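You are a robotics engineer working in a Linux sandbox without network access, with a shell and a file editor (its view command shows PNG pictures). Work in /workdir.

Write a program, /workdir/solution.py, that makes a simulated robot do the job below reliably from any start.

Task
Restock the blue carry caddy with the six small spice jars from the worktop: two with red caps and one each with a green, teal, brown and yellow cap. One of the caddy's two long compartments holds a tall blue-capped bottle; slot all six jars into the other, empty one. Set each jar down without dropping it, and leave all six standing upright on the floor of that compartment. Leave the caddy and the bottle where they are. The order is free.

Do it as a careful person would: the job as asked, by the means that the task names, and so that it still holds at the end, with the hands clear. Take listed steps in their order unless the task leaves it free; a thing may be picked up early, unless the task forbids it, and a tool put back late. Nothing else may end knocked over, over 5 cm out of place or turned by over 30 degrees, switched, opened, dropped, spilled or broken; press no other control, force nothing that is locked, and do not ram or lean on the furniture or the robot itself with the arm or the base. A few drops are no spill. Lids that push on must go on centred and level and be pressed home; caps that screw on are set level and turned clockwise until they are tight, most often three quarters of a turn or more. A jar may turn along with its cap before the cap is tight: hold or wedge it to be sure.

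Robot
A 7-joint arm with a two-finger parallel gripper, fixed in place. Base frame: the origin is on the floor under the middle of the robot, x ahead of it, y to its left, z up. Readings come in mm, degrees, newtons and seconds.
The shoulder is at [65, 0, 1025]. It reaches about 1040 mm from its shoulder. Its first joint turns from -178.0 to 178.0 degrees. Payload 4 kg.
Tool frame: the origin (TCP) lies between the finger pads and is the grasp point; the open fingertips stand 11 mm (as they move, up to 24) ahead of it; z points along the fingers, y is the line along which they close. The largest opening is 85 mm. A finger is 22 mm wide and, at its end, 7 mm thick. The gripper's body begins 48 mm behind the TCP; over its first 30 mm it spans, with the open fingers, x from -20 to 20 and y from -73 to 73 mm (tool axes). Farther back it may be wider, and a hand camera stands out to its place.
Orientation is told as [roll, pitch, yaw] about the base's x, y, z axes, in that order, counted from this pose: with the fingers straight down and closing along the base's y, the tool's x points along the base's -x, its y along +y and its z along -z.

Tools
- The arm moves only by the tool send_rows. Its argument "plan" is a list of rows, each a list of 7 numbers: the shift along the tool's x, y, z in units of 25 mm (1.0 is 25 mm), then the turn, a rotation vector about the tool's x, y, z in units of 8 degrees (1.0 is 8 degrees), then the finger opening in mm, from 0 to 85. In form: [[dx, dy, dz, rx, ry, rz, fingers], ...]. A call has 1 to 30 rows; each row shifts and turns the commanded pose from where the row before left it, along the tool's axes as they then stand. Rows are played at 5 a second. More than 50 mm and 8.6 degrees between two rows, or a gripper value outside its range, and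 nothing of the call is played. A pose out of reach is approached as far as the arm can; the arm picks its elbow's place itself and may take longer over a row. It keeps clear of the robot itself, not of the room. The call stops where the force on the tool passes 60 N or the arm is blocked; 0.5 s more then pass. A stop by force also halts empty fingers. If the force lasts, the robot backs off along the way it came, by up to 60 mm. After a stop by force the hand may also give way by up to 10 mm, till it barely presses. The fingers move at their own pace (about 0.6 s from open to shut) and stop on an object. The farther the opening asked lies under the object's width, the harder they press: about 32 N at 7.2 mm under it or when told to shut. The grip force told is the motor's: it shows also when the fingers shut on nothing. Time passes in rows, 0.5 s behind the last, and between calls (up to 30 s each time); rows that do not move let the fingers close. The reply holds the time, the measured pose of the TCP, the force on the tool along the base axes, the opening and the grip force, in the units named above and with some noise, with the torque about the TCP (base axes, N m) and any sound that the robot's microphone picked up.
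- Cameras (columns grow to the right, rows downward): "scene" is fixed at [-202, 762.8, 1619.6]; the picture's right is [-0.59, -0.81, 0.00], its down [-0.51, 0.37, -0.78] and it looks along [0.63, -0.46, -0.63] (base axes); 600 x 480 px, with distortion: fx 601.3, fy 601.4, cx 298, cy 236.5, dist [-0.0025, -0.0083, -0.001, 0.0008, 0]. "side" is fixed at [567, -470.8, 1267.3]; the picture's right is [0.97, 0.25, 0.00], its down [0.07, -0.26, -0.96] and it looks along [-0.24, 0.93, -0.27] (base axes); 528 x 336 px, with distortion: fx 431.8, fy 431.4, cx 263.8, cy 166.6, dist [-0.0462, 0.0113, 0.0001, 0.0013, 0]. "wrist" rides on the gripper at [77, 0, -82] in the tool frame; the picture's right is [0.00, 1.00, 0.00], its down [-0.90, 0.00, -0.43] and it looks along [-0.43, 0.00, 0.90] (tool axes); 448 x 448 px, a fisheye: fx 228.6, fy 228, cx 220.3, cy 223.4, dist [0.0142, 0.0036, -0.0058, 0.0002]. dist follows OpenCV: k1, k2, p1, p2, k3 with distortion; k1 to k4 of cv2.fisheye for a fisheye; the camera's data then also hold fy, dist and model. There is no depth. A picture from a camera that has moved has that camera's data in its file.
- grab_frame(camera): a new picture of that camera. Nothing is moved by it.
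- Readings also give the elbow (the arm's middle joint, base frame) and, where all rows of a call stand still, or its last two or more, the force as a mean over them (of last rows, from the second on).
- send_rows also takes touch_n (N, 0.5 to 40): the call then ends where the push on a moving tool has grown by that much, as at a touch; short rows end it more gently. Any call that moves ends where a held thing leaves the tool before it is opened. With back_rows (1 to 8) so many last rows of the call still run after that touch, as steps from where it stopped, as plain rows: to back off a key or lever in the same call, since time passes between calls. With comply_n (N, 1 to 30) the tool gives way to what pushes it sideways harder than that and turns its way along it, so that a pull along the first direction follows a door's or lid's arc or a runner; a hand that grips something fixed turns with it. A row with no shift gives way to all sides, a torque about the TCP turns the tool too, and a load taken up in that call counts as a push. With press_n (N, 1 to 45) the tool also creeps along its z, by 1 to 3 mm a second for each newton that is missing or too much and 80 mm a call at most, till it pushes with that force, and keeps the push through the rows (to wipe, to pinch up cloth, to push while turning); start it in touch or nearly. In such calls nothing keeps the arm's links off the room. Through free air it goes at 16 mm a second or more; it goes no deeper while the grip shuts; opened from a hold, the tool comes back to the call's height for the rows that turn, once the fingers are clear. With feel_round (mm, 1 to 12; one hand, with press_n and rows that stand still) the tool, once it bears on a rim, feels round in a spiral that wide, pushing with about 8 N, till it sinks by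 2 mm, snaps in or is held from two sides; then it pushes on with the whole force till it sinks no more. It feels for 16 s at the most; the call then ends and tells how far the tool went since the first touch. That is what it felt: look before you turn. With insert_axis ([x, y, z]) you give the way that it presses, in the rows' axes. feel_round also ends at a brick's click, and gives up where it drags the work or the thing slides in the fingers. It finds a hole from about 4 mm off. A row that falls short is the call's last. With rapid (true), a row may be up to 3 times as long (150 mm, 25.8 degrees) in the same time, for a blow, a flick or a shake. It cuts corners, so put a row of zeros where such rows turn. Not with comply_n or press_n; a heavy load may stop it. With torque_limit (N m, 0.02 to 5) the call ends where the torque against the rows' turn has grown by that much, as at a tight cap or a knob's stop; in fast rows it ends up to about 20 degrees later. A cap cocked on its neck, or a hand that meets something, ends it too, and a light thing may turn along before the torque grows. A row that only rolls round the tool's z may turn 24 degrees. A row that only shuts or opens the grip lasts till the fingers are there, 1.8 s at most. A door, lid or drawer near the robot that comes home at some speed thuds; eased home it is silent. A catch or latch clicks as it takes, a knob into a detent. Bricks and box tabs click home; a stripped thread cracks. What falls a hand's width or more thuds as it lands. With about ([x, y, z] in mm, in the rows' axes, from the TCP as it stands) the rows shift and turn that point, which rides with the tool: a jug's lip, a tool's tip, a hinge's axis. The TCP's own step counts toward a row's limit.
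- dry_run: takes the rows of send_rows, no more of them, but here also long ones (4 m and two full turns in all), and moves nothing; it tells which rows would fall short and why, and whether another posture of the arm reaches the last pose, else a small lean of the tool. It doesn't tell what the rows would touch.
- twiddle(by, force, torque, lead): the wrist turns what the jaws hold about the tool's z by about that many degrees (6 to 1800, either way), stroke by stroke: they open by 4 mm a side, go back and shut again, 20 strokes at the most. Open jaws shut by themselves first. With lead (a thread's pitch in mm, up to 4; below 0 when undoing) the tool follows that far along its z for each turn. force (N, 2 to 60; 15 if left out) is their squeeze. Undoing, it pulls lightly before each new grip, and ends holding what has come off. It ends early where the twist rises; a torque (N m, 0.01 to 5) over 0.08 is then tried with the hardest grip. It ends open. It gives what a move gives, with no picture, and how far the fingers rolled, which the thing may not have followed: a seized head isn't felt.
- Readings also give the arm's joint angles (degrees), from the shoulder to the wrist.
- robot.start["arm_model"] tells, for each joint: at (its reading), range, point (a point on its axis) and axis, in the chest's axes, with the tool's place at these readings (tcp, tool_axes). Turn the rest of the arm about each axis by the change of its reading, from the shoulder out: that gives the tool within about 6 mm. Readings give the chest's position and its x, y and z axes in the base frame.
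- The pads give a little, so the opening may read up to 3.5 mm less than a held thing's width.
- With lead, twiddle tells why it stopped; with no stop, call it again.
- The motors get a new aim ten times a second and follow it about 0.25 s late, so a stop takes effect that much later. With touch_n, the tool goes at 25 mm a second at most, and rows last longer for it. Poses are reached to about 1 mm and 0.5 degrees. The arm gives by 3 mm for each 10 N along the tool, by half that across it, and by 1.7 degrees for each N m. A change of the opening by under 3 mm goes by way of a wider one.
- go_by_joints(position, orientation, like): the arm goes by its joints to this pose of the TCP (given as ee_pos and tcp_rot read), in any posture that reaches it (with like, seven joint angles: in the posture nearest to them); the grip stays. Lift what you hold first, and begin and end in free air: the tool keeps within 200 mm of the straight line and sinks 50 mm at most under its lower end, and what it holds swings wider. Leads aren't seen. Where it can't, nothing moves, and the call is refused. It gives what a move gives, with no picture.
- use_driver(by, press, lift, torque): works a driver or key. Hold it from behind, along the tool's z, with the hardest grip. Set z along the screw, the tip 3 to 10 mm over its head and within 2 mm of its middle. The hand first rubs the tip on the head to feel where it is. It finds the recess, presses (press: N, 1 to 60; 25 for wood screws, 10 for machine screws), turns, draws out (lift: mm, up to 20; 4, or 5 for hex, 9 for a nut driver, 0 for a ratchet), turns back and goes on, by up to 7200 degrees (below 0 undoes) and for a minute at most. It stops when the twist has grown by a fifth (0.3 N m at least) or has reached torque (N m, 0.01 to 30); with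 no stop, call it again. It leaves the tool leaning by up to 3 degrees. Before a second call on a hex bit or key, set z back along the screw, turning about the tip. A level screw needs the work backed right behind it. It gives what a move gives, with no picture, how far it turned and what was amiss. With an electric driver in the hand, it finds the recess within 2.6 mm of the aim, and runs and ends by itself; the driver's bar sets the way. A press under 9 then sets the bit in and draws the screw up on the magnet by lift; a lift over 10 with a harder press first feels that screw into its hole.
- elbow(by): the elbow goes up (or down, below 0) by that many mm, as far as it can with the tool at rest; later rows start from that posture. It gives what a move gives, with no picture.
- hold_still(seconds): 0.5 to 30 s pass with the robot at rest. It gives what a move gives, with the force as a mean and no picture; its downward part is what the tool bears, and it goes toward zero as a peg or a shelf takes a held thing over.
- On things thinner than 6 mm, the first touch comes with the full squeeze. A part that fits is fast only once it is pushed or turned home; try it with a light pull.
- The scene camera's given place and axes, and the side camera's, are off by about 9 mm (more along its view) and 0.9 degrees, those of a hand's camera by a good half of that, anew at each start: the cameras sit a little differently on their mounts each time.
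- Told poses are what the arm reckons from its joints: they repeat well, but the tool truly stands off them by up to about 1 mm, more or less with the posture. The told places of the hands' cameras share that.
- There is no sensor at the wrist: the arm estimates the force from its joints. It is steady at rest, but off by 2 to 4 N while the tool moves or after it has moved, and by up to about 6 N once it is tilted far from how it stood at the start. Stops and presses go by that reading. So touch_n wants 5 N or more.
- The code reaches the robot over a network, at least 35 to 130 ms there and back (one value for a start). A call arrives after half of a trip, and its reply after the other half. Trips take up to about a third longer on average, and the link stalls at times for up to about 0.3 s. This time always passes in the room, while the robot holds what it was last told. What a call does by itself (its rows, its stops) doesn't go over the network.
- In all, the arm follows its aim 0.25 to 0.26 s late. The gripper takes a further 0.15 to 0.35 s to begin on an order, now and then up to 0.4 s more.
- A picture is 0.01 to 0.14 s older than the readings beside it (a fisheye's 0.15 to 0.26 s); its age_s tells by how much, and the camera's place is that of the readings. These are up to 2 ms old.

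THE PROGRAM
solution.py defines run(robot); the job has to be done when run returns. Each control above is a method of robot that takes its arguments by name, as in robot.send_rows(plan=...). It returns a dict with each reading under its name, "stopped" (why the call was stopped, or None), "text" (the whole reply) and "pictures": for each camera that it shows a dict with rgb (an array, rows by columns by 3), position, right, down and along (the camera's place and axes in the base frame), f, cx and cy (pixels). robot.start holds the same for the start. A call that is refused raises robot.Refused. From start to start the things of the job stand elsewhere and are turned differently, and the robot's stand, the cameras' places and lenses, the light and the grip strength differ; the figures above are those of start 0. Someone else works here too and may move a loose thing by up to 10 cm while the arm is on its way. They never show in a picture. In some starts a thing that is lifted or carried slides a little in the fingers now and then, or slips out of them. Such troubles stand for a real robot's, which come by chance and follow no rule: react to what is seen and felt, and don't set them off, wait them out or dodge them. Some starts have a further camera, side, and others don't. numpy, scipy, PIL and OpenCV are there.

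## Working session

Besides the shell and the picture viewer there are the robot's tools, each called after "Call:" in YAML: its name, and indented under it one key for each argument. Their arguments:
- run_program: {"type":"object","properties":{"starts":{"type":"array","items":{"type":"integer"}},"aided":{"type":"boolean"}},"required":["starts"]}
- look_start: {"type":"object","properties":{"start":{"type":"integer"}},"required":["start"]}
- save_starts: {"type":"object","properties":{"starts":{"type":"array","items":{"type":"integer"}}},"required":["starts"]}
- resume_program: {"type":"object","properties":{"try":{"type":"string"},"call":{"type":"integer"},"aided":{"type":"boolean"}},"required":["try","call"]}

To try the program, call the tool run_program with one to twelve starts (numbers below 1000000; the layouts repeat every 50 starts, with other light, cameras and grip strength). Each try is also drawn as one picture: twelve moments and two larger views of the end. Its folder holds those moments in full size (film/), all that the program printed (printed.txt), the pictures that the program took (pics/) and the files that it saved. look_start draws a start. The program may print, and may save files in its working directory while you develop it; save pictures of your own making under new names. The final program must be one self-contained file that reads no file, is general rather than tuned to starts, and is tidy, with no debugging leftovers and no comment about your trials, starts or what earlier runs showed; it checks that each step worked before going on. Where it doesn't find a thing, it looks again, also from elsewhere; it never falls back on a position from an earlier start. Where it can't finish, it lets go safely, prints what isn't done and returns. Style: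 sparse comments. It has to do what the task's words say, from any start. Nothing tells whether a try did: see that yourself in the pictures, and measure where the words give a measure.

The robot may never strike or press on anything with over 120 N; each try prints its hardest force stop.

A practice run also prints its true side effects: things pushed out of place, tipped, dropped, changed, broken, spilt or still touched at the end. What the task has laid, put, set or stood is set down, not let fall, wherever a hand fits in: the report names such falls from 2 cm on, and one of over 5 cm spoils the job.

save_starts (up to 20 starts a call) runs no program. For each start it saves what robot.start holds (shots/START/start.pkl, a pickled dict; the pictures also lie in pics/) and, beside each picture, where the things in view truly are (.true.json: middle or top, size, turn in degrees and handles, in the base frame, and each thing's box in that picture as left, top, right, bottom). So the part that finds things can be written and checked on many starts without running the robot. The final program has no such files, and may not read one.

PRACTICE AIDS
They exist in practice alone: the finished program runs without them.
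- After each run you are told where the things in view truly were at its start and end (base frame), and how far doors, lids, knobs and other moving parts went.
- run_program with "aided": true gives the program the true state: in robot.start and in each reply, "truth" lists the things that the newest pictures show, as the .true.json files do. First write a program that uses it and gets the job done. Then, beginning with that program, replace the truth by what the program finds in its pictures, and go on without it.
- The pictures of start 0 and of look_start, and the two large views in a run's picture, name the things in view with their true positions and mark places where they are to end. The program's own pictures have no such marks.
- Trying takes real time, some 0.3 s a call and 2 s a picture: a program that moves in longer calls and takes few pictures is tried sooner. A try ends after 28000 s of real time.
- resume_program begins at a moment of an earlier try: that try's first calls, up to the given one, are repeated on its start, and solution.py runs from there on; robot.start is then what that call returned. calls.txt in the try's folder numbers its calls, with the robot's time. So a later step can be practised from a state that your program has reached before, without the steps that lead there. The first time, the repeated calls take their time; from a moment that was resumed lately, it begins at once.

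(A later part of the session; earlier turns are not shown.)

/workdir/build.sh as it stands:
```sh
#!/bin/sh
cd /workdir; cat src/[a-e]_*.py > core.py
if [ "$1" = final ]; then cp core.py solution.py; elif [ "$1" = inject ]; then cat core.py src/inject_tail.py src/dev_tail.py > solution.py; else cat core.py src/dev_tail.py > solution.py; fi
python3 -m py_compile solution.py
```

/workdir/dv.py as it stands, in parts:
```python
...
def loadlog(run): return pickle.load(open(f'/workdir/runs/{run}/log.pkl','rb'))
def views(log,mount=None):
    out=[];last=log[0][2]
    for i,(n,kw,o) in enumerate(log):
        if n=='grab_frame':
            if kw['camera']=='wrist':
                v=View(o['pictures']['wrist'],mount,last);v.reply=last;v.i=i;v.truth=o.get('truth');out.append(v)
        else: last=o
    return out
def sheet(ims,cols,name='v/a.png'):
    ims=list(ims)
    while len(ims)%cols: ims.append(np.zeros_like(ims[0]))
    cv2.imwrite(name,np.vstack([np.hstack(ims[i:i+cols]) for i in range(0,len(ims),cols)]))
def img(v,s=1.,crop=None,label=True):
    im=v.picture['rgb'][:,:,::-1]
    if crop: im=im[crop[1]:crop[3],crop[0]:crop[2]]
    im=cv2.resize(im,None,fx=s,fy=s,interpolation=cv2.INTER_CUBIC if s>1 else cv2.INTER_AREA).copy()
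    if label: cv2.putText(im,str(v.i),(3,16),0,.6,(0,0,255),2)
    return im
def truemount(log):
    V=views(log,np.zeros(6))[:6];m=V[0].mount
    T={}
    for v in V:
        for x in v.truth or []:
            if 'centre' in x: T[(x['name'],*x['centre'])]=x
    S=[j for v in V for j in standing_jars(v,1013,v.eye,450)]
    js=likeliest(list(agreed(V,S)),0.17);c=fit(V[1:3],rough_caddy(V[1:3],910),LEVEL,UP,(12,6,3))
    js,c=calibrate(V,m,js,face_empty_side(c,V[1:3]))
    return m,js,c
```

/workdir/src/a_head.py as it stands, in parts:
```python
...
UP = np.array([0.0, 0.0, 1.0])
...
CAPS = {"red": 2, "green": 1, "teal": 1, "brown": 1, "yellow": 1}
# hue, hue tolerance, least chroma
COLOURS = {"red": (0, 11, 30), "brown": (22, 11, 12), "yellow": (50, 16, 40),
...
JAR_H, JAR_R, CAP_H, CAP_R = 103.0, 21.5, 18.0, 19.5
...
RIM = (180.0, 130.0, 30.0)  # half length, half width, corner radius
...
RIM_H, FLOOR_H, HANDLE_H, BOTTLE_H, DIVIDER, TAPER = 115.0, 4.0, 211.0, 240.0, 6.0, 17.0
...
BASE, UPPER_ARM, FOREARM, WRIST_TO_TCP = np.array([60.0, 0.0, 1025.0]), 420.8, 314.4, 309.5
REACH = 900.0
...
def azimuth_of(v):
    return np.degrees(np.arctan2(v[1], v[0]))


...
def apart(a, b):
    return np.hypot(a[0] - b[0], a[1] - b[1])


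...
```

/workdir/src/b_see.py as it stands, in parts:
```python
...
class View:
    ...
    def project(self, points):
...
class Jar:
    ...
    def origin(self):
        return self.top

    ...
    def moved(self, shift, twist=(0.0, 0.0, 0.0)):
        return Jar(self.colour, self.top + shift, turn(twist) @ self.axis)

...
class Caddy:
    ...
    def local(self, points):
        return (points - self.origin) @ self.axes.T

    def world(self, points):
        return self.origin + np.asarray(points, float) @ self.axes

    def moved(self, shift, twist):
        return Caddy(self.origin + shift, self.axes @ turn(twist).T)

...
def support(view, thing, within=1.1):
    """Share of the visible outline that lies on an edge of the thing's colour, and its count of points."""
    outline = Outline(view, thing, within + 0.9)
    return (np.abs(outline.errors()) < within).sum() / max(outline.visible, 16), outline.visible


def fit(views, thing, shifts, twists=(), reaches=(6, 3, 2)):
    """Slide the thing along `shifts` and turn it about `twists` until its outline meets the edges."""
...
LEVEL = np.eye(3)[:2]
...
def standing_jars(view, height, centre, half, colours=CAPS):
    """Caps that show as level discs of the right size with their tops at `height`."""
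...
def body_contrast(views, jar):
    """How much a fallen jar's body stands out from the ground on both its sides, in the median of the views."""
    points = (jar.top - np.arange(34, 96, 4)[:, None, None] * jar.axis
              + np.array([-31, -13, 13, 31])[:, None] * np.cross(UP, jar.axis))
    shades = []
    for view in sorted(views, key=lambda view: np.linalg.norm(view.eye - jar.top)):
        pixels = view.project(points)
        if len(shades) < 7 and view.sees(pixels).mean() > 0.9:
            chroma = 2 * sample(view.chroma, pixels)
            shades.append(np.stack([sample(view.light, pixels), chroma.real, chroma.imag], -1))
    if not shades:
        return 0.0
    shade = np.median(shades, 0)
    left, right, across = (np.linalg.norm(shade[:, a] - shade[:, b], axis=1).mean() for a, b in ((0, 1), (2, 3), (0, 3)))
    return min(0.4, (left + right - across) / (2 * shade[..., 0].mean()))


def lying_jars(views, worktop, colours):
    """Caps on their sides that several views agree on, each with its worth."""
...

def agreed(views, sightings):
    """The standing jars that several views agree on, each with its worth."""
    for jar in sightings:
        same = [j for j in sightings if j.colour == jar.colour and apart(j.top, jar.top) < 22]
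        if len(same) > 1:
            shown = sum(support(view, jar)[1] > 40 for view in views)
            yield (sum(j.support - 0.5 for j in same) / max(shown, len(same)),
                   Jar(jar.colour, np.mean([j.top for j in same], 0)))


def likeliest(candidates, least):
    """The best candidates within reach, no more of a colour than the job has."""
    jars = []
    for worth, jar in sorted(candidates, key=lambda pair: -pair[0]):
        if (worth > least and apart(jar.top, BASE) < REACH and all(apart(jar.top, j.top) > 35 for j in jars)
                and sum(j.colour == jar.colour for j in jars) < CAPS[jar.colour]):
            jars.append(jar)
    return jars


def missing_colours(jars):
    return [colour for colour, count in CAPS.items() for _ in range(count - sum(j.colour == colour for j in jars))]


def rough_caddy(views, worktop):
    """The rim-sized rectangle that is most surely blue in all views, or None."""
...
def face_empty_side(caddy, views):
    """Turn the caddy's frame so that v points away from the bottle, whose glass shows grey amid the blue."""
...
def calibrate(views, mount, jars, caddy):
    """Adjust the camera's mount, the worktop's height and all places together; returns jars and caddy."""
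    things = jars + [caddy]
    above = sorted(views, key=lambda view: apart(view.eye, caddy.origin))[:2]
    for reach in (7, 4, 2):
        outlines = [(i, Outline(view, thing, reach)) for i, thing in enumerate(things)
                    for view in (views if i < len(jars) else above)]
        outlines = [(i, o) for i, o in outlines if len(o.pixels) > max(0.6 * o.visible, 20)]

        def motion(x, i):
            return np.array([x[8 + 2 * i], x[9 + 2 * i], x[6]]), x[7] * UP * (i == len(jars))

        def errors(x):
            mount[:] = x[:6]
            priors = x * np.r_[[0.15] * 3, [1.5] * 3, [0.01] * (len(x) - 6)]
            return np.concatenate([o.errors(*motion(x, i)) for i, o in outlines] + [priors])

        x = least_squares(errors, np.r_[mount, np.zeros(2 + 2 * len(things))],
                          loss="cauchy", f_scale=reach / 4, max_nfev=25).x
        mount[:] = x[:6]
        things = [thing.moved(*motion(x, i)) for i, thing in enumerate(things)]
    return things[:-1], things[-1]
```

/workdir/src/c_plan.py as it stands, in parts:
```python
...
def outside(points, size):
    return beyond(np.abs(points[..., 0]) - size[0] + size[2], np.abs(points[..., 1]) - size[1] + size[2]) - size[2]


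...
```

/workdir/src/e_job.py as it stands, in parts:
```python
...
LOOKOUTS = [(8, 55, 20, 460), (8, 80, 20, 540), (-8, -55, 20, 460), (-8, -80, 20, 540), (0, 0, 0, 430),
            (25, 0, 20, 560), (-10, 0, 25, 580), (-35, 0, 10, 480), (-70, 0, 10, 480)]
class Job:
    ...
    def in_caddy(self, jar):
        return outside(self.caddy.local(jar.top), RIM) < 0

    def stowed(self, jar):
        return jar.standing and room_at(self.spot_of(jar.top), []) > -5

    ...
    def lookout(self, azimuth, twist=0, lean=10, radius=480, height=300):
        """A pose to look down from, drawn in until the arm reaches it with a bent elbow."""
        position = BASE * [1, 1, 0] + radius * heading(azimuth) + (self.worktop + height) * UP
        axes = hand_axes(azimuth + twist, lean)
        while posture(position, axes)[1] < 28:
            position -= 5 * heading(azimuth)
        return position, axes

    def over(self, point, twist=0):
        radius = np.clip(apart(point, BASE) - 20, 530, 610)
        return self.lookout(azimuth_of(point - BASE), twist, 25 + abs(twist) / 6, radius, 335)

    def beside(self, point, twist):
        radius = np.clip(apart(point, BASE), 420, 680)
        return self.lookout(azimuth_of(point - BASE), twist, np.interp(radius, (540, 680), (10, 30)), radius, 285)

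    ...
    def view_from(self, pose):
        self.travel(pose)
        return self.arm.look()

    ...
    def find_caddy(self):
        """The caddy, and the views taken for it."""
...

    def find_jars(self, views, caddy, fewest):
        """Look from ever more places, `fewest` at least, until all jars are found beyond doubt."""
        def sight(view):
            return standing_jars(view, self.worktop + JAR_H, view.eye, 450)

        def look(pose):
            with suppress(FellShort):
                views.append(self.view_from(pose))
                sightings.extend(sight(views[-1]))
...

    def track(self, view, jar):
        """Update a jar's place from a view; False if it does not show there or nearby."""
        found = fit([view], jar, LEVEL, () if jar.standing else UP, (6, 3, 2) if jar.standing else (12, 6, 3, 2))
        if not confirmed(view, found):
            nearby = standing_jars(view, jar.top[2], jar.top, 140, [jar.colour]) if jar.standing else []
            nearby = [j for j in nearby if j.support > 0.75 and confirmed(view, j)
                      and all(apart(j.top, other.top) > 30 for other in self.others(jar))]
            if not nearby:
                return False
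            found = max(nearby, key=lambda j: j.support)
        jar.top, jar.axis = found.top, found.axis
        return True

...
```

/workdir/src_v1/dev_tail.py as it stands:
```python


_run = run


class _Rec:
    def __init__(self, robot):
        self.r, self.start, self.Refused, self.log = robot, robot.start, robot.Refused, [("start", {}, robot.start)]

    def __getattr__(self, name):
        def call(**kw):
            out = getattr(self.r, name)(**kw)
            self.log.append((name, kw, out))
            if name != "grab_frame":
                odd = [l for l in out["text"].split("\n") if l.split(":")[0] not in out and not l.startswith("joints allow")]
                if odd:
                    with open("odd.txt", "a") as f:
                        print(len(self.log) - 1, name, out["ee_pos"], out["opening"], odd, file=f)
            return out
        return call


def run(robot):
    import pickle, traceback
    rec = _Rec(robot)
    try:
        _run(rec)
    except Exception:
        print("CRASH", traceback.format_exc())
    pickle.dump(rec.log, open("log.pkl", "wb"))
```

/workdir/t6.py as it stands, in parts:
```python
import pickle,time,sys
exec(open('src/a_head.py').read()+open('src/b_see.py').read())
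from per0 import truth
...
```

View /workdir/v/a.png

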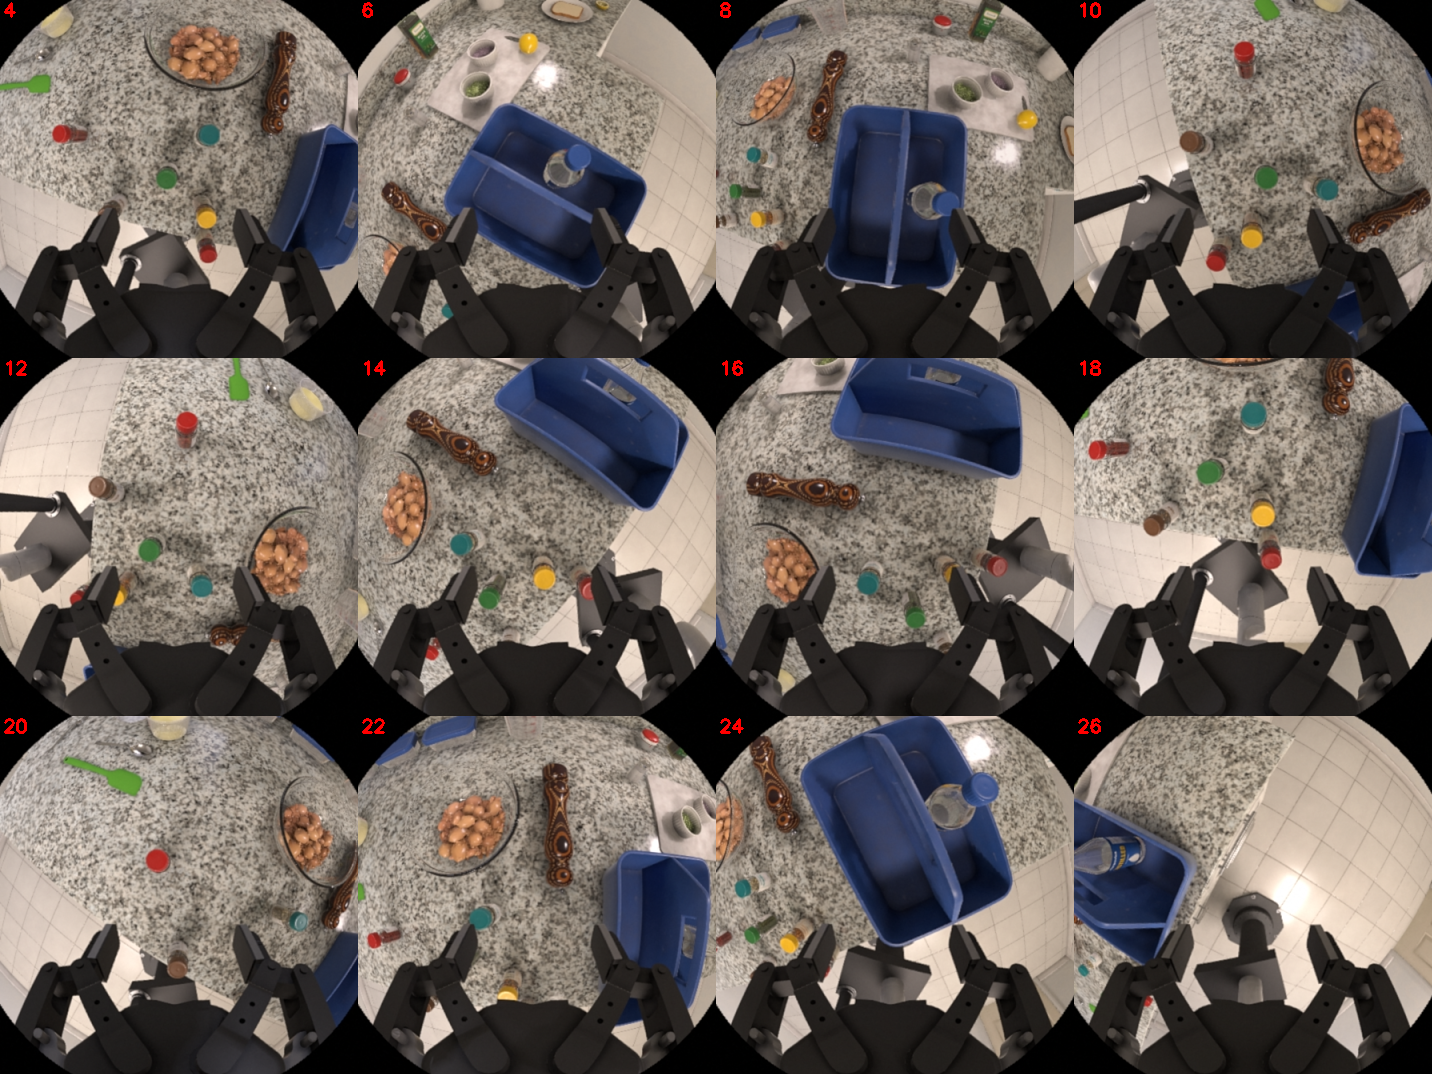

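```bash
cd /workdir && nproc && cat > t64.py <<'EOF'
from dv import *
import glob,sys,os
from multiprocessing import Pool
def one(run):
    log=loadlog(run)
    mount=np.zeros(6)
    V=views(log,mount)[:8]
    if V[7].i>20: return None
    T={}
    for v in V:
        for x in v.truth or []:
            if x['name']=='spice jar' and 'centre' in x: T[tuple(x['centre'][:2])]=1
    T=np.array(list(T))
    def stats(S):
        A=list(agreed(V,S)); js=likeliest(A,0.0)
        true=[max([w for w,j in A if apart(j.top,t)<25]+[0]) for t in T]
        false=[w for w,j in A if apart(j.top,BASE)<REACH and min(apart(j.top,t) for t in T)>=35]+[0]
        return min(true),max(false)
    if len(T)!=6: return None
    S=[j for v in V for j in standing_jars(v,1013,v.eye,450)]
    a=stats(S)
    js=likeliest(list(agreed(V,S)),0.15)
    c=fit(V[1:3],rough_caddy(V[1:3],910),LEVEL,UP,(12,6,3))
    n=len(js)
    js,c=calibrate(V,mount,js,face_empty_side(c,V[1:3]))
    S=[j for v in V for j in standing_jars(v,c.origin[2]+JAR_H,v.eye,450)]
    b=stats(S)
    js=[fit(V,j,LEVEL) for j in likeliest(list(agreed(V,S)),0.28)]
    err=max(min(apart(j.top,t) for t in T) for j in js)
    return run,n,np.round(a,2),np.round(b,2),len(js),round(err,1),round(c.origin[2]-910,1),mount.round(1)
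if __name__=='__main__':
    runs=[os.path.basename(os.path.dirname(p)) for p in sorted(glob.glob('runs/02[4-7]*/log.pkl'))]
    with Pool(4) as P:
        for r in P.imap(one,runs):
            if r: print(*r,flush=True)
EOF
OMP_NUM_THREADS=1 timeout 560 python3 t64.py
```

```text
2
024_start106 6 [0.37 0.06] [0.41 0.02] 6 2.1 1.3 [  0.1   5.  -11.    0.4   0.4   0.4]
024_start127 6 [0.45 0.  ] [0.47 0.  ] 6 1.4 -0.4 [ 5.8  0.2 -4.4  0.5  0.3 -0.2]
024_start132 6 [0.44 0.  ] [0.45 0.1 ] 6 0.6 -0.6 [-2.7 -0.9  4.6  0.5  0.1 -0.1]
024_start134 6 [0.39 0.  ] [0.36 0.  ] 6 1.5 0.0 [-3.  -1.9 -2.2 -0.3 -0.7 -0.1]
024_start139 6 [0.41 0.1 ] [0.41 0.17] 6 1.0 -0.5 [-4.   4.2 -4.8  0.1  0.2 -0.3]
024_start157 6 [0.39 0.16] [0.39 0.09] 6 1.4 0.4 [-5.1  7.  -1.3  0.2 -0.2  0.3]
024_start181 6 [0.31 0.11] [0.42 0.07] 6 1.1 -0.7 [-0.2  1.2 -4.6  0.  -0.2 -0.9]
025_start102 6 [0.47 0.14] [0.41 0.  ] 6 1.1 -0.9 [-2.9 -1.8  9.3  0.5 -0.8  0. ]
025_start106 6 [0.38 0.05] [0.44 0.  ] 6 2.0 0.6 [ -0.3   5.1 -10.6   0.4   0.5   0.3]
025_start132 6 [0.47 0.  ] [0.48 0.  ] 6 0.8 -0.2 [-2.7 -0.5  4.6  0.6  0.1 -0.1]
025_start134 6 [0.45 0.  ] [0.37 0.  ] 6 1.5 0.7 [-2.8 -1.9 -2.8 -0.4 -0.8 -0.2]
025_start157 6 [0.4  0.13] [0.4  0.14] 6 1.1 -0.3 [-5.2  6.3 -0.8  0.2 -0.2  0.3]
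025_start169 6 [0.41 0.1 ] [0.41 0.  ] 6 1.7 -0.5 [ 2.5  0.   6.9  0.3 -0.2 -0.6]
026_start157 6 [0.39 0.11] [0.39 0.05] 6 1.2 -0.3 [-5.1  6.6 -0.6  0.2 -0.2  0.3]
026_start211 6 [0.39 0.06] [0.41 0.07] 6 1.2 0.5 [ 2.5  2.3 -4.7  0.  -0.   0.5]
026_start223 6 [0.42 0.08] [0.42 0.03] 6 0.9 -0.7 [ 2.1  9.8  4.8  0.2  0.2 -0.3]
026_start228 6 [0.36 0.  ] [0.37 0.12] 6 1.1 -0.3 [ 1.7 -2.4 13.7  0.3  0.2  0.3]
026_start236 6 [0.36 0.  ] [0.37 0.  ] 6 1.5 0.4 [ 2.5 -1.5  9.   0.5  0.1  0.1]
026_start255 6 [0.41 0.11] [0.47 0.  ] 6 2.6 -0.3 [-0.3 -1.5  6.9  0.3 -0.3  0.5]
026_start270 6 [0.37 0.24] [0.31 0.34] 6 2.1 0.7 [-1.8  7.8 -3.6 -0.   0.4  0.1]
026_start281 6 [0.34 0.07] [0.38 0.08] 6 1.3 -0.1 [-2.9 -0.1 -8.4 -0.1  0.2  0.2]
027_start211 6 [0.46 0.08] [0.45 0.09] 6 1.0 -0.8 [ 2.8  1.6 -3.3 -0.  -0.1  0.4]
027_start281 6 [0.36 0.08] [0.37 0.08] 6 1.4 -0.4 [-3.   0.  -8.  -0.1  0.2  0.3]
027_start305 6 [0.4  0.15] [0.35 0.11] 6 0.9 0.3 [-0.3  5.8  5.2  0.2 -0.2  0. ]
027_start318 6 [0.38 0.  ] [0.38 0.07] 6 2.6 -0.3 [-0.4  3.6 -1.2  0.3 -0.4 -0.5]
027_start327 6 [0.2  0.03] [0.32 0.  ] 6 1.5 0.3 [  2.5   1.  -11.6  -0.3  -0.6  -0.1]
027_start333 6 [0.37 0.11] [0.36 0.14] 6 0.8 -0.2 [-2.6  4.4 -6.4  0.1  0.5  0.4]
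```

```bash
cd /workdir && cat > t65.py <<'EOF'
from dv import *
import sys
log=loadlog(sys.argv[1])
mount=np.zeros(6)
V=views(log,mount)[:8]
S=[j for v in V for j in standing_jars(v,1013,v.eye,450)]
js=likeliest(list(agreed(V,S)),0.15)
c=fit(V[1:3],rough_caddy(V[1:3],910),LEVEL,UP,(12,6,3))
js,c=calibrate(V,mount,js,face_empty_side(c,V[1:3]))
SS=[standing_jars(v,c.origin[2]+JAR_H,v.eye,450) for v in V]
S=sum(SS,[])
for w,j in sorted({(round(w,2),(j.colour,*j.top[:2].round().tolist())) for w,j in agreed(V,S)}):
    jar=Jar(j[0],np.array([j[1],j[2],1013.]))
    print(w,j,[(round(float(support(v,fit([v],jar,LEVEL))[0]),2),support(v,jar)[1]) for v in V])
ims=[]
for v,ss in zip(V,SS):
    im=img(v,0.8)
    for j in ss:
        p=v.project(j.top)*0.8; cv2.circle(im,(int(p[0]),int(p[1])),14,(255,0,255),1)
    ims.append(im)
sheet(ims,4)
EOF
python3 t65.py 026_start270
```

```text
0.05 ('brown', 544.0, 453.0) [(0.65, 48), (0.0, 0), (0.0, 48), (0.62, 48), (0.0, 0), (0.19, 48), (0.05, 29), (0.24, 27)]
0.07 ('yellow', 1044.0, 131.0) [(0.0, 0), (0.56, 48), (0.58, 48), (0.0, 0), (0.0, 0), (0.0, 0), (0.0, 0), (0.0, 0)]
0.08 ('yellow', 1036.0, 133.0) [(0.0, 0), (0.56, 48), (0.58, 48), (0.0, 0), (0.0, 0), (0.0, 0), (0.0, 0), (0.0, 0)]
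0.1 ('yellow', 1025.0, 136.0) [(0.0, 0), (0.62, 48), (0.62, 48), (0.0, 0), (0.0, 0), (0.0, 0), (0.0, 0), (0.0, 0)]
0.11 ('yellow', 1018.0, 138.0) [(0.0, 0), (0.62, 48), (0.62, 48), (0.0, 0), (0.0, 0), (0.0, 0), (0.0, 0), (0.0, 0)]
0.25 ('brown', 708.0, 604.0) [(0.96, 24), (0.15, 48), (0.1, 48), (0.88, 24), (0.73, 34), (0.29, 48), (0.19, 48), (0.0, 0)]
0.31 ('yellow', 272.0, 640.0) [(1.0, 48), (0.0, 0), (0.0, 0), (1.0, 48), (1.0, 48), (0.0, 0), (0.0, 0), (0.94, 18)]
0.34 ('brown', 708.0, 604.0) [(0.96, 24), (0.15, 48), (0.1, 48), (0.88, 24), (0.73, 34), (0.29, 48), (0.19, 48), (0.0, 0)]
0.39 ('teal', 561.0, 353.0) [(1.0, 48), (0.0, 0), (0.88, 48), (0.5, 8), (0.54, 48), (0.98, 48), (0.98, 48), (1.0, 48)]
0.46 ('brown', 345.0, 368.0) [(0.92, 48), (0.0, 7), (1.0, 48), (0.98, 48), (0.9, 42), (0.98, 48), (0.96, 48), (1.0, 48)]
0.49 ('red', 459.0, 417.0) [(0.98, 48), (0.0, 0), (1.0, 48), (1.0, 41), (1.0, 48), (1.0, 48), (1.0, 48), (0.98, 48)]
0.5 ('green', 484.0, 328.0) [(1.0, 48), (1.0, 43), (1.0, 45), (0.0, 0), (1.0, 48), (1.0, 48), (1.0, 48), (0.98, 48)]
0.5 ('red', 215.0, 447.0) [(1.0, 48), (0.0, 0), (1.0, 23), (1.0, 48), (1.0, 48), (0.59, 34), (0.0, 32), (1.0, 48)]
```

View /workdir/v/a.png

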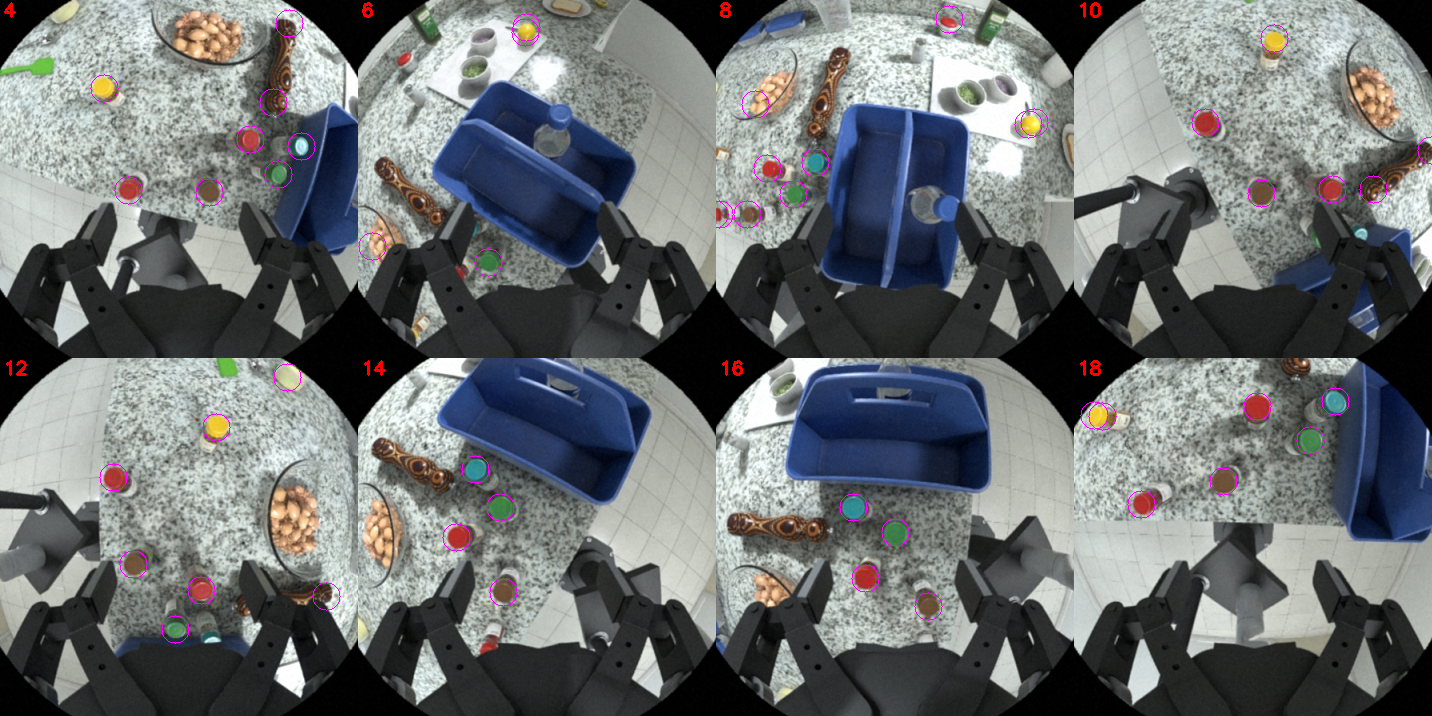

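```bash
cd /workdir && cat > t66.py <<'EOF'
from dv import *
import glob,sys,os
from multiprocessing import Pool
def agreed2(sightings):
    for jar in [jar for jars in sightings.values() for jar in jars]:
        same = {view: j for view, jars in sightings.items() for j in jars
                if j.colour == jar.colour and apart(j.top, jar.top) < 22}
        if len(same) > 1:
            shown = {view: support(view, jar)[1] for view in sightings}
            worth = sum((j.support - 0.5) * shown[view] for view, j in same.items()) / max(sum(shown.values()), 96)
            yield worth, Jar(jar.colour, np.mean([j.top for j in same.values()], 0))
def truth(V):
    T={}
    for v in V:
        for x in v.truth or []:
            if x['name']=='spice jar' and 'centre' in x: T[tuple(x['centre'][:2])]=1
    return np.array(list(T))
def stats(A,T):
    true=[max([w for w,j in A if apart(j.top,t)<25]+[0]) for t in T]
    false=[w for w,j in A if apart(j.top,BASE)<REACH and min(apart(j.top,t) for t in T)>=35]+[0]
    return '%.2f/%.2f'%(min(true),max(false))
def one(run):
    log=loadlog(run)
    mount=np.zeros(6)
    W=views(log,mount); V=W[:8]
    if V[7].i>20: return None
    T=truth(V)
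    if len(T)!=6: return None
    S={v:standing_jars(v,1013,v.eye,450) for v in V}
    A=list(agreed2(S)); a=stats(A,T)
    js=likeliest(A,0.15)
    c=fit(V[1:3],rough_caddy(V[1:3],910),LEVEL,UP,(12,6,3))
    js,c=calibrate(V,mount,js,face_empty_side(c,V[1:3]))
    S={v:standing_jars(v,c.origin[2]+JAR_H,v.eye,450) for v in V}
    b=stats(list(agreed2(S)),T)
    V=views(log,mount)[-3:]; T=truth(V); e=''
    if len(T)==6 and all(outside(c.local(np.r_[t,950]),RIM)<0 for t in T):
        S={v:standing_jars(v,c.origin[2]+JAR_H,v.eye,450) for v in V}
        e='final old '+stats(list(agreed(V,sum(S.values(),[]))),T)+' new '+stats(list(agreed2(S)),T)
    return run,a,b,e
if __name__=='__main__':
    runs=[os.path.basename(os.path.dirname(p)) for p in sorted(glob.glob('runs/02[4-7]*/log.pkl'))]
    with Pool(2) as P:
        for r in P.imap(one,runs):
            if r: print(*r,flush=True)
EOF
OMP_NUM_THREADS=1 timeout 570 python3 t66.py
```

```text
024_start106 0.37/0.06 0.38/0.02 
024_start127 0.46/0.00 0.47/0.00 final old 0.40/0.24 new 0.40/0.24
024_start132 0.42/0.00 0.42/0.05 
024_start134 0.38/0.00 0.32/0.00 final old 0.49/0.19 new 0.49/0.19
024_start139 0.32/0.08 0.31/0.15 final old 0.48/0.17 new 0.49/0.14
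024_start157 0.38/0.08 0.35/0.07 
024_start181 0.31/0.08 0.37/0.07 final old 0.49/0.19 new 0.49/0.14
025_start102 0.42/0.10 0.38/0.00 final old 0.47/0.12 new 0.38/0.12
025_start106 0.36/0.04 0.38/0.00 final old 0.44/0.28 new 0.37/0.28
025_start132 0.40/0.00 0.40/0.00 final old 0.46/0.17 new 0.41/0.17
025_start134 0.38/0.00 0.33/0.00 final old 0.44/0.28 new 0.44/0.28
025_start157 0.35/0.10 0.35/0.10 
025_start169 0.40/0.06 0.40/0.00 final old 0.44/0.07 new 0.43/0.07
026_start157 0.38/0.05 0.36/0.04 final old 0.36/0.14 new 0.36/0.14
026_start211 0.44/0.06 0.45/0.07 
026_start223 0.38/0.07 0.37/0.03 final old 0.44/0.18 new 0.43/0.18
026_start228 0.38/0.00 0.39/0.09 final old 0.29/0.19 new 0.29/0.19
026_start236 0.34/0.00 0.36/0.00 
026_start255 0.41/0.08 0.46/0.00 final old 0.46/0.00 new 0.41/0.00
026_start270 0.37/0.09 0.29/0.10 final old 0.45/0.18 new 0.37/0.18
026_start281 0.31/0.07 0.35/0.08 
027_start211 0.46/0.08 0.45/0.08 final old 0.47/0.26 new 0.45/0.26
027_start281 0.33/0.08 0.34/0.08 final old 0.42/0.18 new 0.43/0.13
027_start305 0.38/0.09 0.35/0.06 final old 0.47/0.00 new 0.44/0.00
027_start318 0.32/0.00 0.32/0.06 final old 0.38/0.10 new 0.31/0.10
027_start327 0.20/0.03 0.31/0.00 final old 0.44/0.28 new 0.43/0.28
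027_start333 0.32/0.06 0.31/0.09 final old 0.46/0.10 new 0.45/0.10
```

```bash
cd /workdir && cp core.py core_027.py && python3 - <<'EOF'
def sub(p, old, new):
    s=open(p).read(); assert s.count(old)==1, (p, old); open(p,'w').write(s.replace(old,new))
def between(p, a, b, new):
    s=open(p).read(); i=s.index(a); j=s.index(b,i); open(p,'w').write(s[:i]+new+s[j:])
between('src/b_see.py','def agreed(','def likeliest(','''def agreed(sightings):
    """The standing jars that several views agree on, each with its worth. `sightings` lists each view's jars."""
    for jar in sum(sightings.values(), []):
        same = {view: j for view, jars in sightings.items() for j in jars
                if j.colour == jar.colour and apart(j.top, jar.top) < 22}
        if len(same) > 1:
            shown = {view: support(view, jar)[1] for view in sightings}
            worth = sum((j.support - 0.5) * shown[view] for view, j in same.items()) / max(sum(shown.values()), 96)
            yield worth, Jar(jar.colour, np.mean([j.top for j in same.values()], 0))


''')
sub('src/b_see.py','''all places together; returns jars and caddy."""''','''all places together; returns the caddy."""''')
sub('src/b_see.py','''    return things[:-1], things[-1]
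''','''    return things[-1]
''')
between('src/e_job.py','    def find_jars(','    def track(','''    def sight(self, views):
        return {view: standing_jars(view, self.worktop + JAR_H, view.eye, 450) for view in views}

    def look_from(self, poses, sightings):
        for pose in poses:
            with suppress(FellShort):
                sightings.update(self.sight([self.view_from(pose)]))

    def find_jars(self, sightings, poses):
        """Look from more of the poses, and then at likely spots, until all jars are found beyond doubt."""
        while True:
            sure = likeliest(agreed(sightings), 0.27)
            missing = set(missing_colours(sure))
            if not missing:
                return sure
            if not poses:
                break
            self.look_from([poses.pop(0)], sightings)

        leads = [(jar.support - 0.65, jar) for jars in sightings.values() for jar in jars if jar.colour in missing]
        leads += lying_jars(sightings, self.worktop, missing)
        visited = list(sure)
        for _, lead in sorted(leads, key=lambda pair: -pair[0]):
            if (len(visited) < JARS + 2 and apart(lead.top, BASE) < REACH
                    and all(apart(lead.top, jar.top) > 35 for jar in visited)):
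                visited.append(lead)
                self.look_from([self.beside(lead.top, twist) for twist in (-60, 60)], sightings)
        return likeliest([*agreed(sightings), *lying_jars(sightings, self.worktop, missing)], 0.22)

    def survey(self):
        """Find the caddy and the jars afresh; the first time, calibrate the hand camera on them."""
        caddy, views = self.find_caddy()
        sightings, first = self.sight(views), self.caddy is None
        if first:
            clear = [jar.top for jars in sightings.values() for jar in jars
                     if jar.support > 0.85 and apart(jar.top, BASE) < REACH]
            self.middle = azimuth_of(np.mean(clear + [caddy.world([0, 350, 0])], 0) - BASE)
        else:
            self.caddy = caddy
        poses = [self.over(caddy.origin)] * bool(self.placed)
        poses += [self.lookout(self.middle + off, twist, lean, radius, 290) for off, twist, lean, radius in LOOKOUTS]
        fewest = 1 if len(self.placed) == JARS else 5
        self.look_from(poses[:fewest], sightings)
        if first:
            self.caddy = calibrate(sightings, self.arm.mount, likeliest(agreed(sightings), 0.16), caddy)
            self.worktop = self.caddy.origin[2]
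            sightings = self.sight(sightings)
        jars = [fit(sightings, jar.moved(FLOOR_H * UP), LEVEL) if self.in_caddy(jar) else jar
                for jar in self.find_jars(sightings, poses[fewest:])]
        self.placed = [jar for jar in jars if self.stowed(jar)]
        self.loose = [jar for jar in jars if not self.stowed(jar)]

''')
sub('src/a_head.py','''# hue, hue tolerance''','''JARS = sum(CAPS.values())
# hue, hue tolerance''')
EOF
sed -i 's/^    S=\[j for v in V for j in standing_jars(v,1013,v.eye,450)\]/    S={v:standing_jars(v,1013,v.eye,450) for v in V}/; s/agreed(V,S)/agreed(S)/; s/    js,c=calibrate(V,m,js/    c=calibrate(V,m,js/' dv.py
./build.sh && cat > t67.py <<'EOF'
# replay the logged first surveys through the new code
from dv import *
import glob,os
from multiprocessing import Pool
class Replay:
    Refused=KeyError
    def __init__(s,log): s.log,s.i,s.start=log,0,log[0][2]
    def __getattr__(s,name):
        def call(**kw):
            s.i+=1; n,k,o=s.log[s.i]
            assert n==name,(s.i,n,name)
            return o
        return call
def one(run):
    log=loadlog(run); r=Replay(log); job=Job(r)
    try: job.survey()
    except Exception as e: return run,'ERR',repr(e)
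    T={tuple(x['centre'][:2]) for n,k,o in log[:20] for x in o.get('truth') or [] if x['name']=='spice jar' and 'centre' in x}
    return run,r.i,len(job.loose),round(job.worktop-910,1),sorted(round(float(min(apart(j.top,t) for t in T)),1) for j in job.loose)
if __name__=='__main__':
    runs=[os.path.basename(os.path.dirname(p)) for p in sorted(glob.glob('runs/02[5-7]*/log.pkl'))]
    with Pool(2) as P:
        for r in P.imap(one,runs): print(*r,flush=True)
EOF
OMP_NUM_THREADS=1 timeout 570 python3 t67.py
```

```text
025_start102 18 6 -0.9 [0.8, 0.8, 0.9, 1.7, 2.1, 2.5]
025_start106 18 6 0.6 [0.7, 1.1, 1.3, 1.4, 1.9, 2.0]
025_start132 18 6 -0.2 [0.5, 0.5, 0.5, 0.5, 0.6, 0.7]
025_start134 18 6 0.7 [0.8, 1.0, 1.0, 1.1, 1.6, 1.9]
025_start157 18 6 -0.3 [0.2, 0.4, 0.5, 0.8, 1.0, 2.2]
025_start169 18 6 -0.5 [0.7, 0.8, 1.0, 1.1, 1.5, 1.6]
026_start157 18 6 -0.3 [0.3, 0.5, 0.5, 0.9, 1.0, 1.1]
026_start211 17 6 0.5 [0.5, 0.7, 0.8, 0.8, 1.2, 2.3]
026_start223 18 6 -0.7 [0.4, 0.5, 0.7, 0.8, 1.4, 1.5]
026_start228 18 6 -0.3 [0.1, 0.5, 0.6, 0.9, 1.2, 5.0]
026_start236 18 6 0.4 [0.6, 0.7, 1.2, 1.3, 1.4, 2.1]
026_start255 18 6 -0.3 [1.5, 2.0, 2.1, 2.4, 2.4, 2.5]
026_start270 18 6 0.7 [1.6, 1.6, 1.7, 1.7, 2.1, 4.7]
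026_start281 18 6 -0.1 [0.2, 1.1, 1.2, 1.3, 2.0, 2.8]
027_start211 17 6 -0.8 [0.5, 0.6, 0.8, 0.8, 1.2, 2.2]
027_start281 18 6 -0.4 [0.3, 1.0, 1.2, 2.2, 2.9, 3.6]
027_start305 18 6 0.3 [0.3, 0.6, 0.9, 1.1, 1.3, 6.4]
027_start318 18 6 -0.3 [1.1, 1.1, 1.3, 1.3, 2.5, 2.7]
027_start327 18 6 0.3 [1.0, 1.4, 1.4, 1.4, 1.5, 2.6]
027_start333 17 6 -0.2 [0.3, 0.5, 0.5, 0.8, 0.9, 1.6]
```

```bash
cd /workdir && sed -i 's/np.mean(\[j.top for j in same.values()\], 0)/np.median([j.top for j in same.values()], 0)/' src/b_see.py && grep -n "same.values" src/b_see.py && ./build.sh final && OMP_NUM_THREADS=1 timeout 500 python3 t67.py; awk 'length>120{print FILENAME": "FNR": "length}' solution.py; python3 -m pyflakes solution.py 2>&1 | head; python3 - <<'EOF'
import ast,re
s=open('/workdir/solution.py').read(); t=ast.parse(s)
names=[n.name for n in ast.walk(t) if isinstance(n,(ast.FunctionDef,ast.ClassDef))]
names+=[x.id for n in t.body if isinstance(n,ast.Assign) for tt in n.targets for x in ast.walk(tt) if isinstance(x,ast.Name)]
names+=[a.asname or a.name for n in t.body if isinstance(n,(ast.Import,ast.ImportFrom)) for a in n.names]
print('unused:',[n for n in names if len(re.findall(r'\b'+n+r'\b',s))<2])
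print('lines',s.count('\n'),'open/pickle/truth:',re.findall(r'\bopen\(|pickle|truth|INJECT',s))
EOF
```

```text
346:            yield worth, Jar(jar.colour, np.median([j.top for j in same.values()], 0))
025_start102 18 6 -0.9 [0.6, 0.8, 0.9, 0.9, 1.1, 1.1]
025_start106 18 6 0.6 [0.6, 1.2, 1.2, 1.4, 1.6, 2.0]
025_start132 18 6 -0.2 [0.4, 0.5, 0.6, 0.7, 0.7, 0.7]
025_start134 18 6 0.7 [0.8, 0.8, 0.9, 1.0, 1.1, 1.5]
025_start157 18 6 -0.3 [0.3, 0.4, 0.9, 1.0, 1.1, 1.2]
025_start169 18 6 -0.6 [0.5, 0.8, 0.9, 0.9, 1.0, 1.6]
026_start157 18 6 -0.3 [0.4, 0.5, 1.0, 1.1, 1.1, 1.2]
026_start211 17 6 0.5 [0.5, 0.6, 0.8, 1.0, 1.2, 1.3]
026_start223 18 6 -0.7 [0.4, 0.4, 0.6, 0.7, 0.7, 1.0]
026_start228 18 6 -0.3 [0.3, 0.3, 0.6, 0.6, 0.9, 0.9]
026_start236 18 6 0.4 [0.5, 1.0, 1.1, 1.2, 1.4, 1.5]
026_start255 18 6 -0.3 [1.5, 2.1, 2.1, 2.3, 2.4, 2.5]
026_start270 18 6 0.6 [1.1, 1.5, 1.7, 1.7, 1.9, 4.5]
026_start281 18 6 -0.1 [0.1, 0.4, 0.6, 0.6, 1.0, 1.3]
027_start211 17 6 -0.8 [0.5, 0.7, 0.8, 0.8, 1.0, 1.1]
027_start281 18 6 -0.3 [0.2, 0.5, 0.8, 0.9, 1.0, 1.6]
027_start305 18 6 0.4 [0.1, 0.4, 0.5, 0.6, 0.9, 1.1]
027_start318 18 6 -0.3 [1.2, 1.2, 1.2, 1.3, 2.0, 2.5]
027_start327 18 6 0.6 [0.9, 1.1, 1.4, 1.4, 1.5, 1.6]
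027_start333 17 6 -0.3 [0.3, 0.4, 0.6, 0.6, 0.7, 0.9]
solution.py: 407: 121
python3.13: No module named pyflakes
unused: ['run']
lines 1266 open/pickle/truth: []
```

```bash
cd /workdir && python3 - <<'EOF'
p='src/b_see.py'; s=open(p).read()
old='''    left, right, across = (np.linalg.norm(shade[:, a] - shade[:, b], axis=1).mean() for a, b in ((0, 1), (2, 3), (0, 3)))
'''
new='''    left, right, across = np.linalg.norm(shade[:, [0, 2, 0]] - shade[:, [1, 3, 3]], axis=2).mean(0)
'''
assert old in s; open(p,'w').write(s.replace(old,new))
import numpy as np
shade=np.random.rand(16,4,3)
print(np.allclose([np.linalg.norm(shade[:, a] - shade[:, b], axis=1).mean() for a, b in ((0, 1), (2, 3), (0, 3))],np.linalg.norm(shade[:, [0, 2, 0]] - shade[:, [1, 3, 3]], axis=2).mean(0)))
EOF
./build.sh final && awk 'length>120' solution.py | wc -l && md5sum solution.py
```

```text
True
0
7f4b7f44d60125078fe2cdee577a0cf0  solution.py
```

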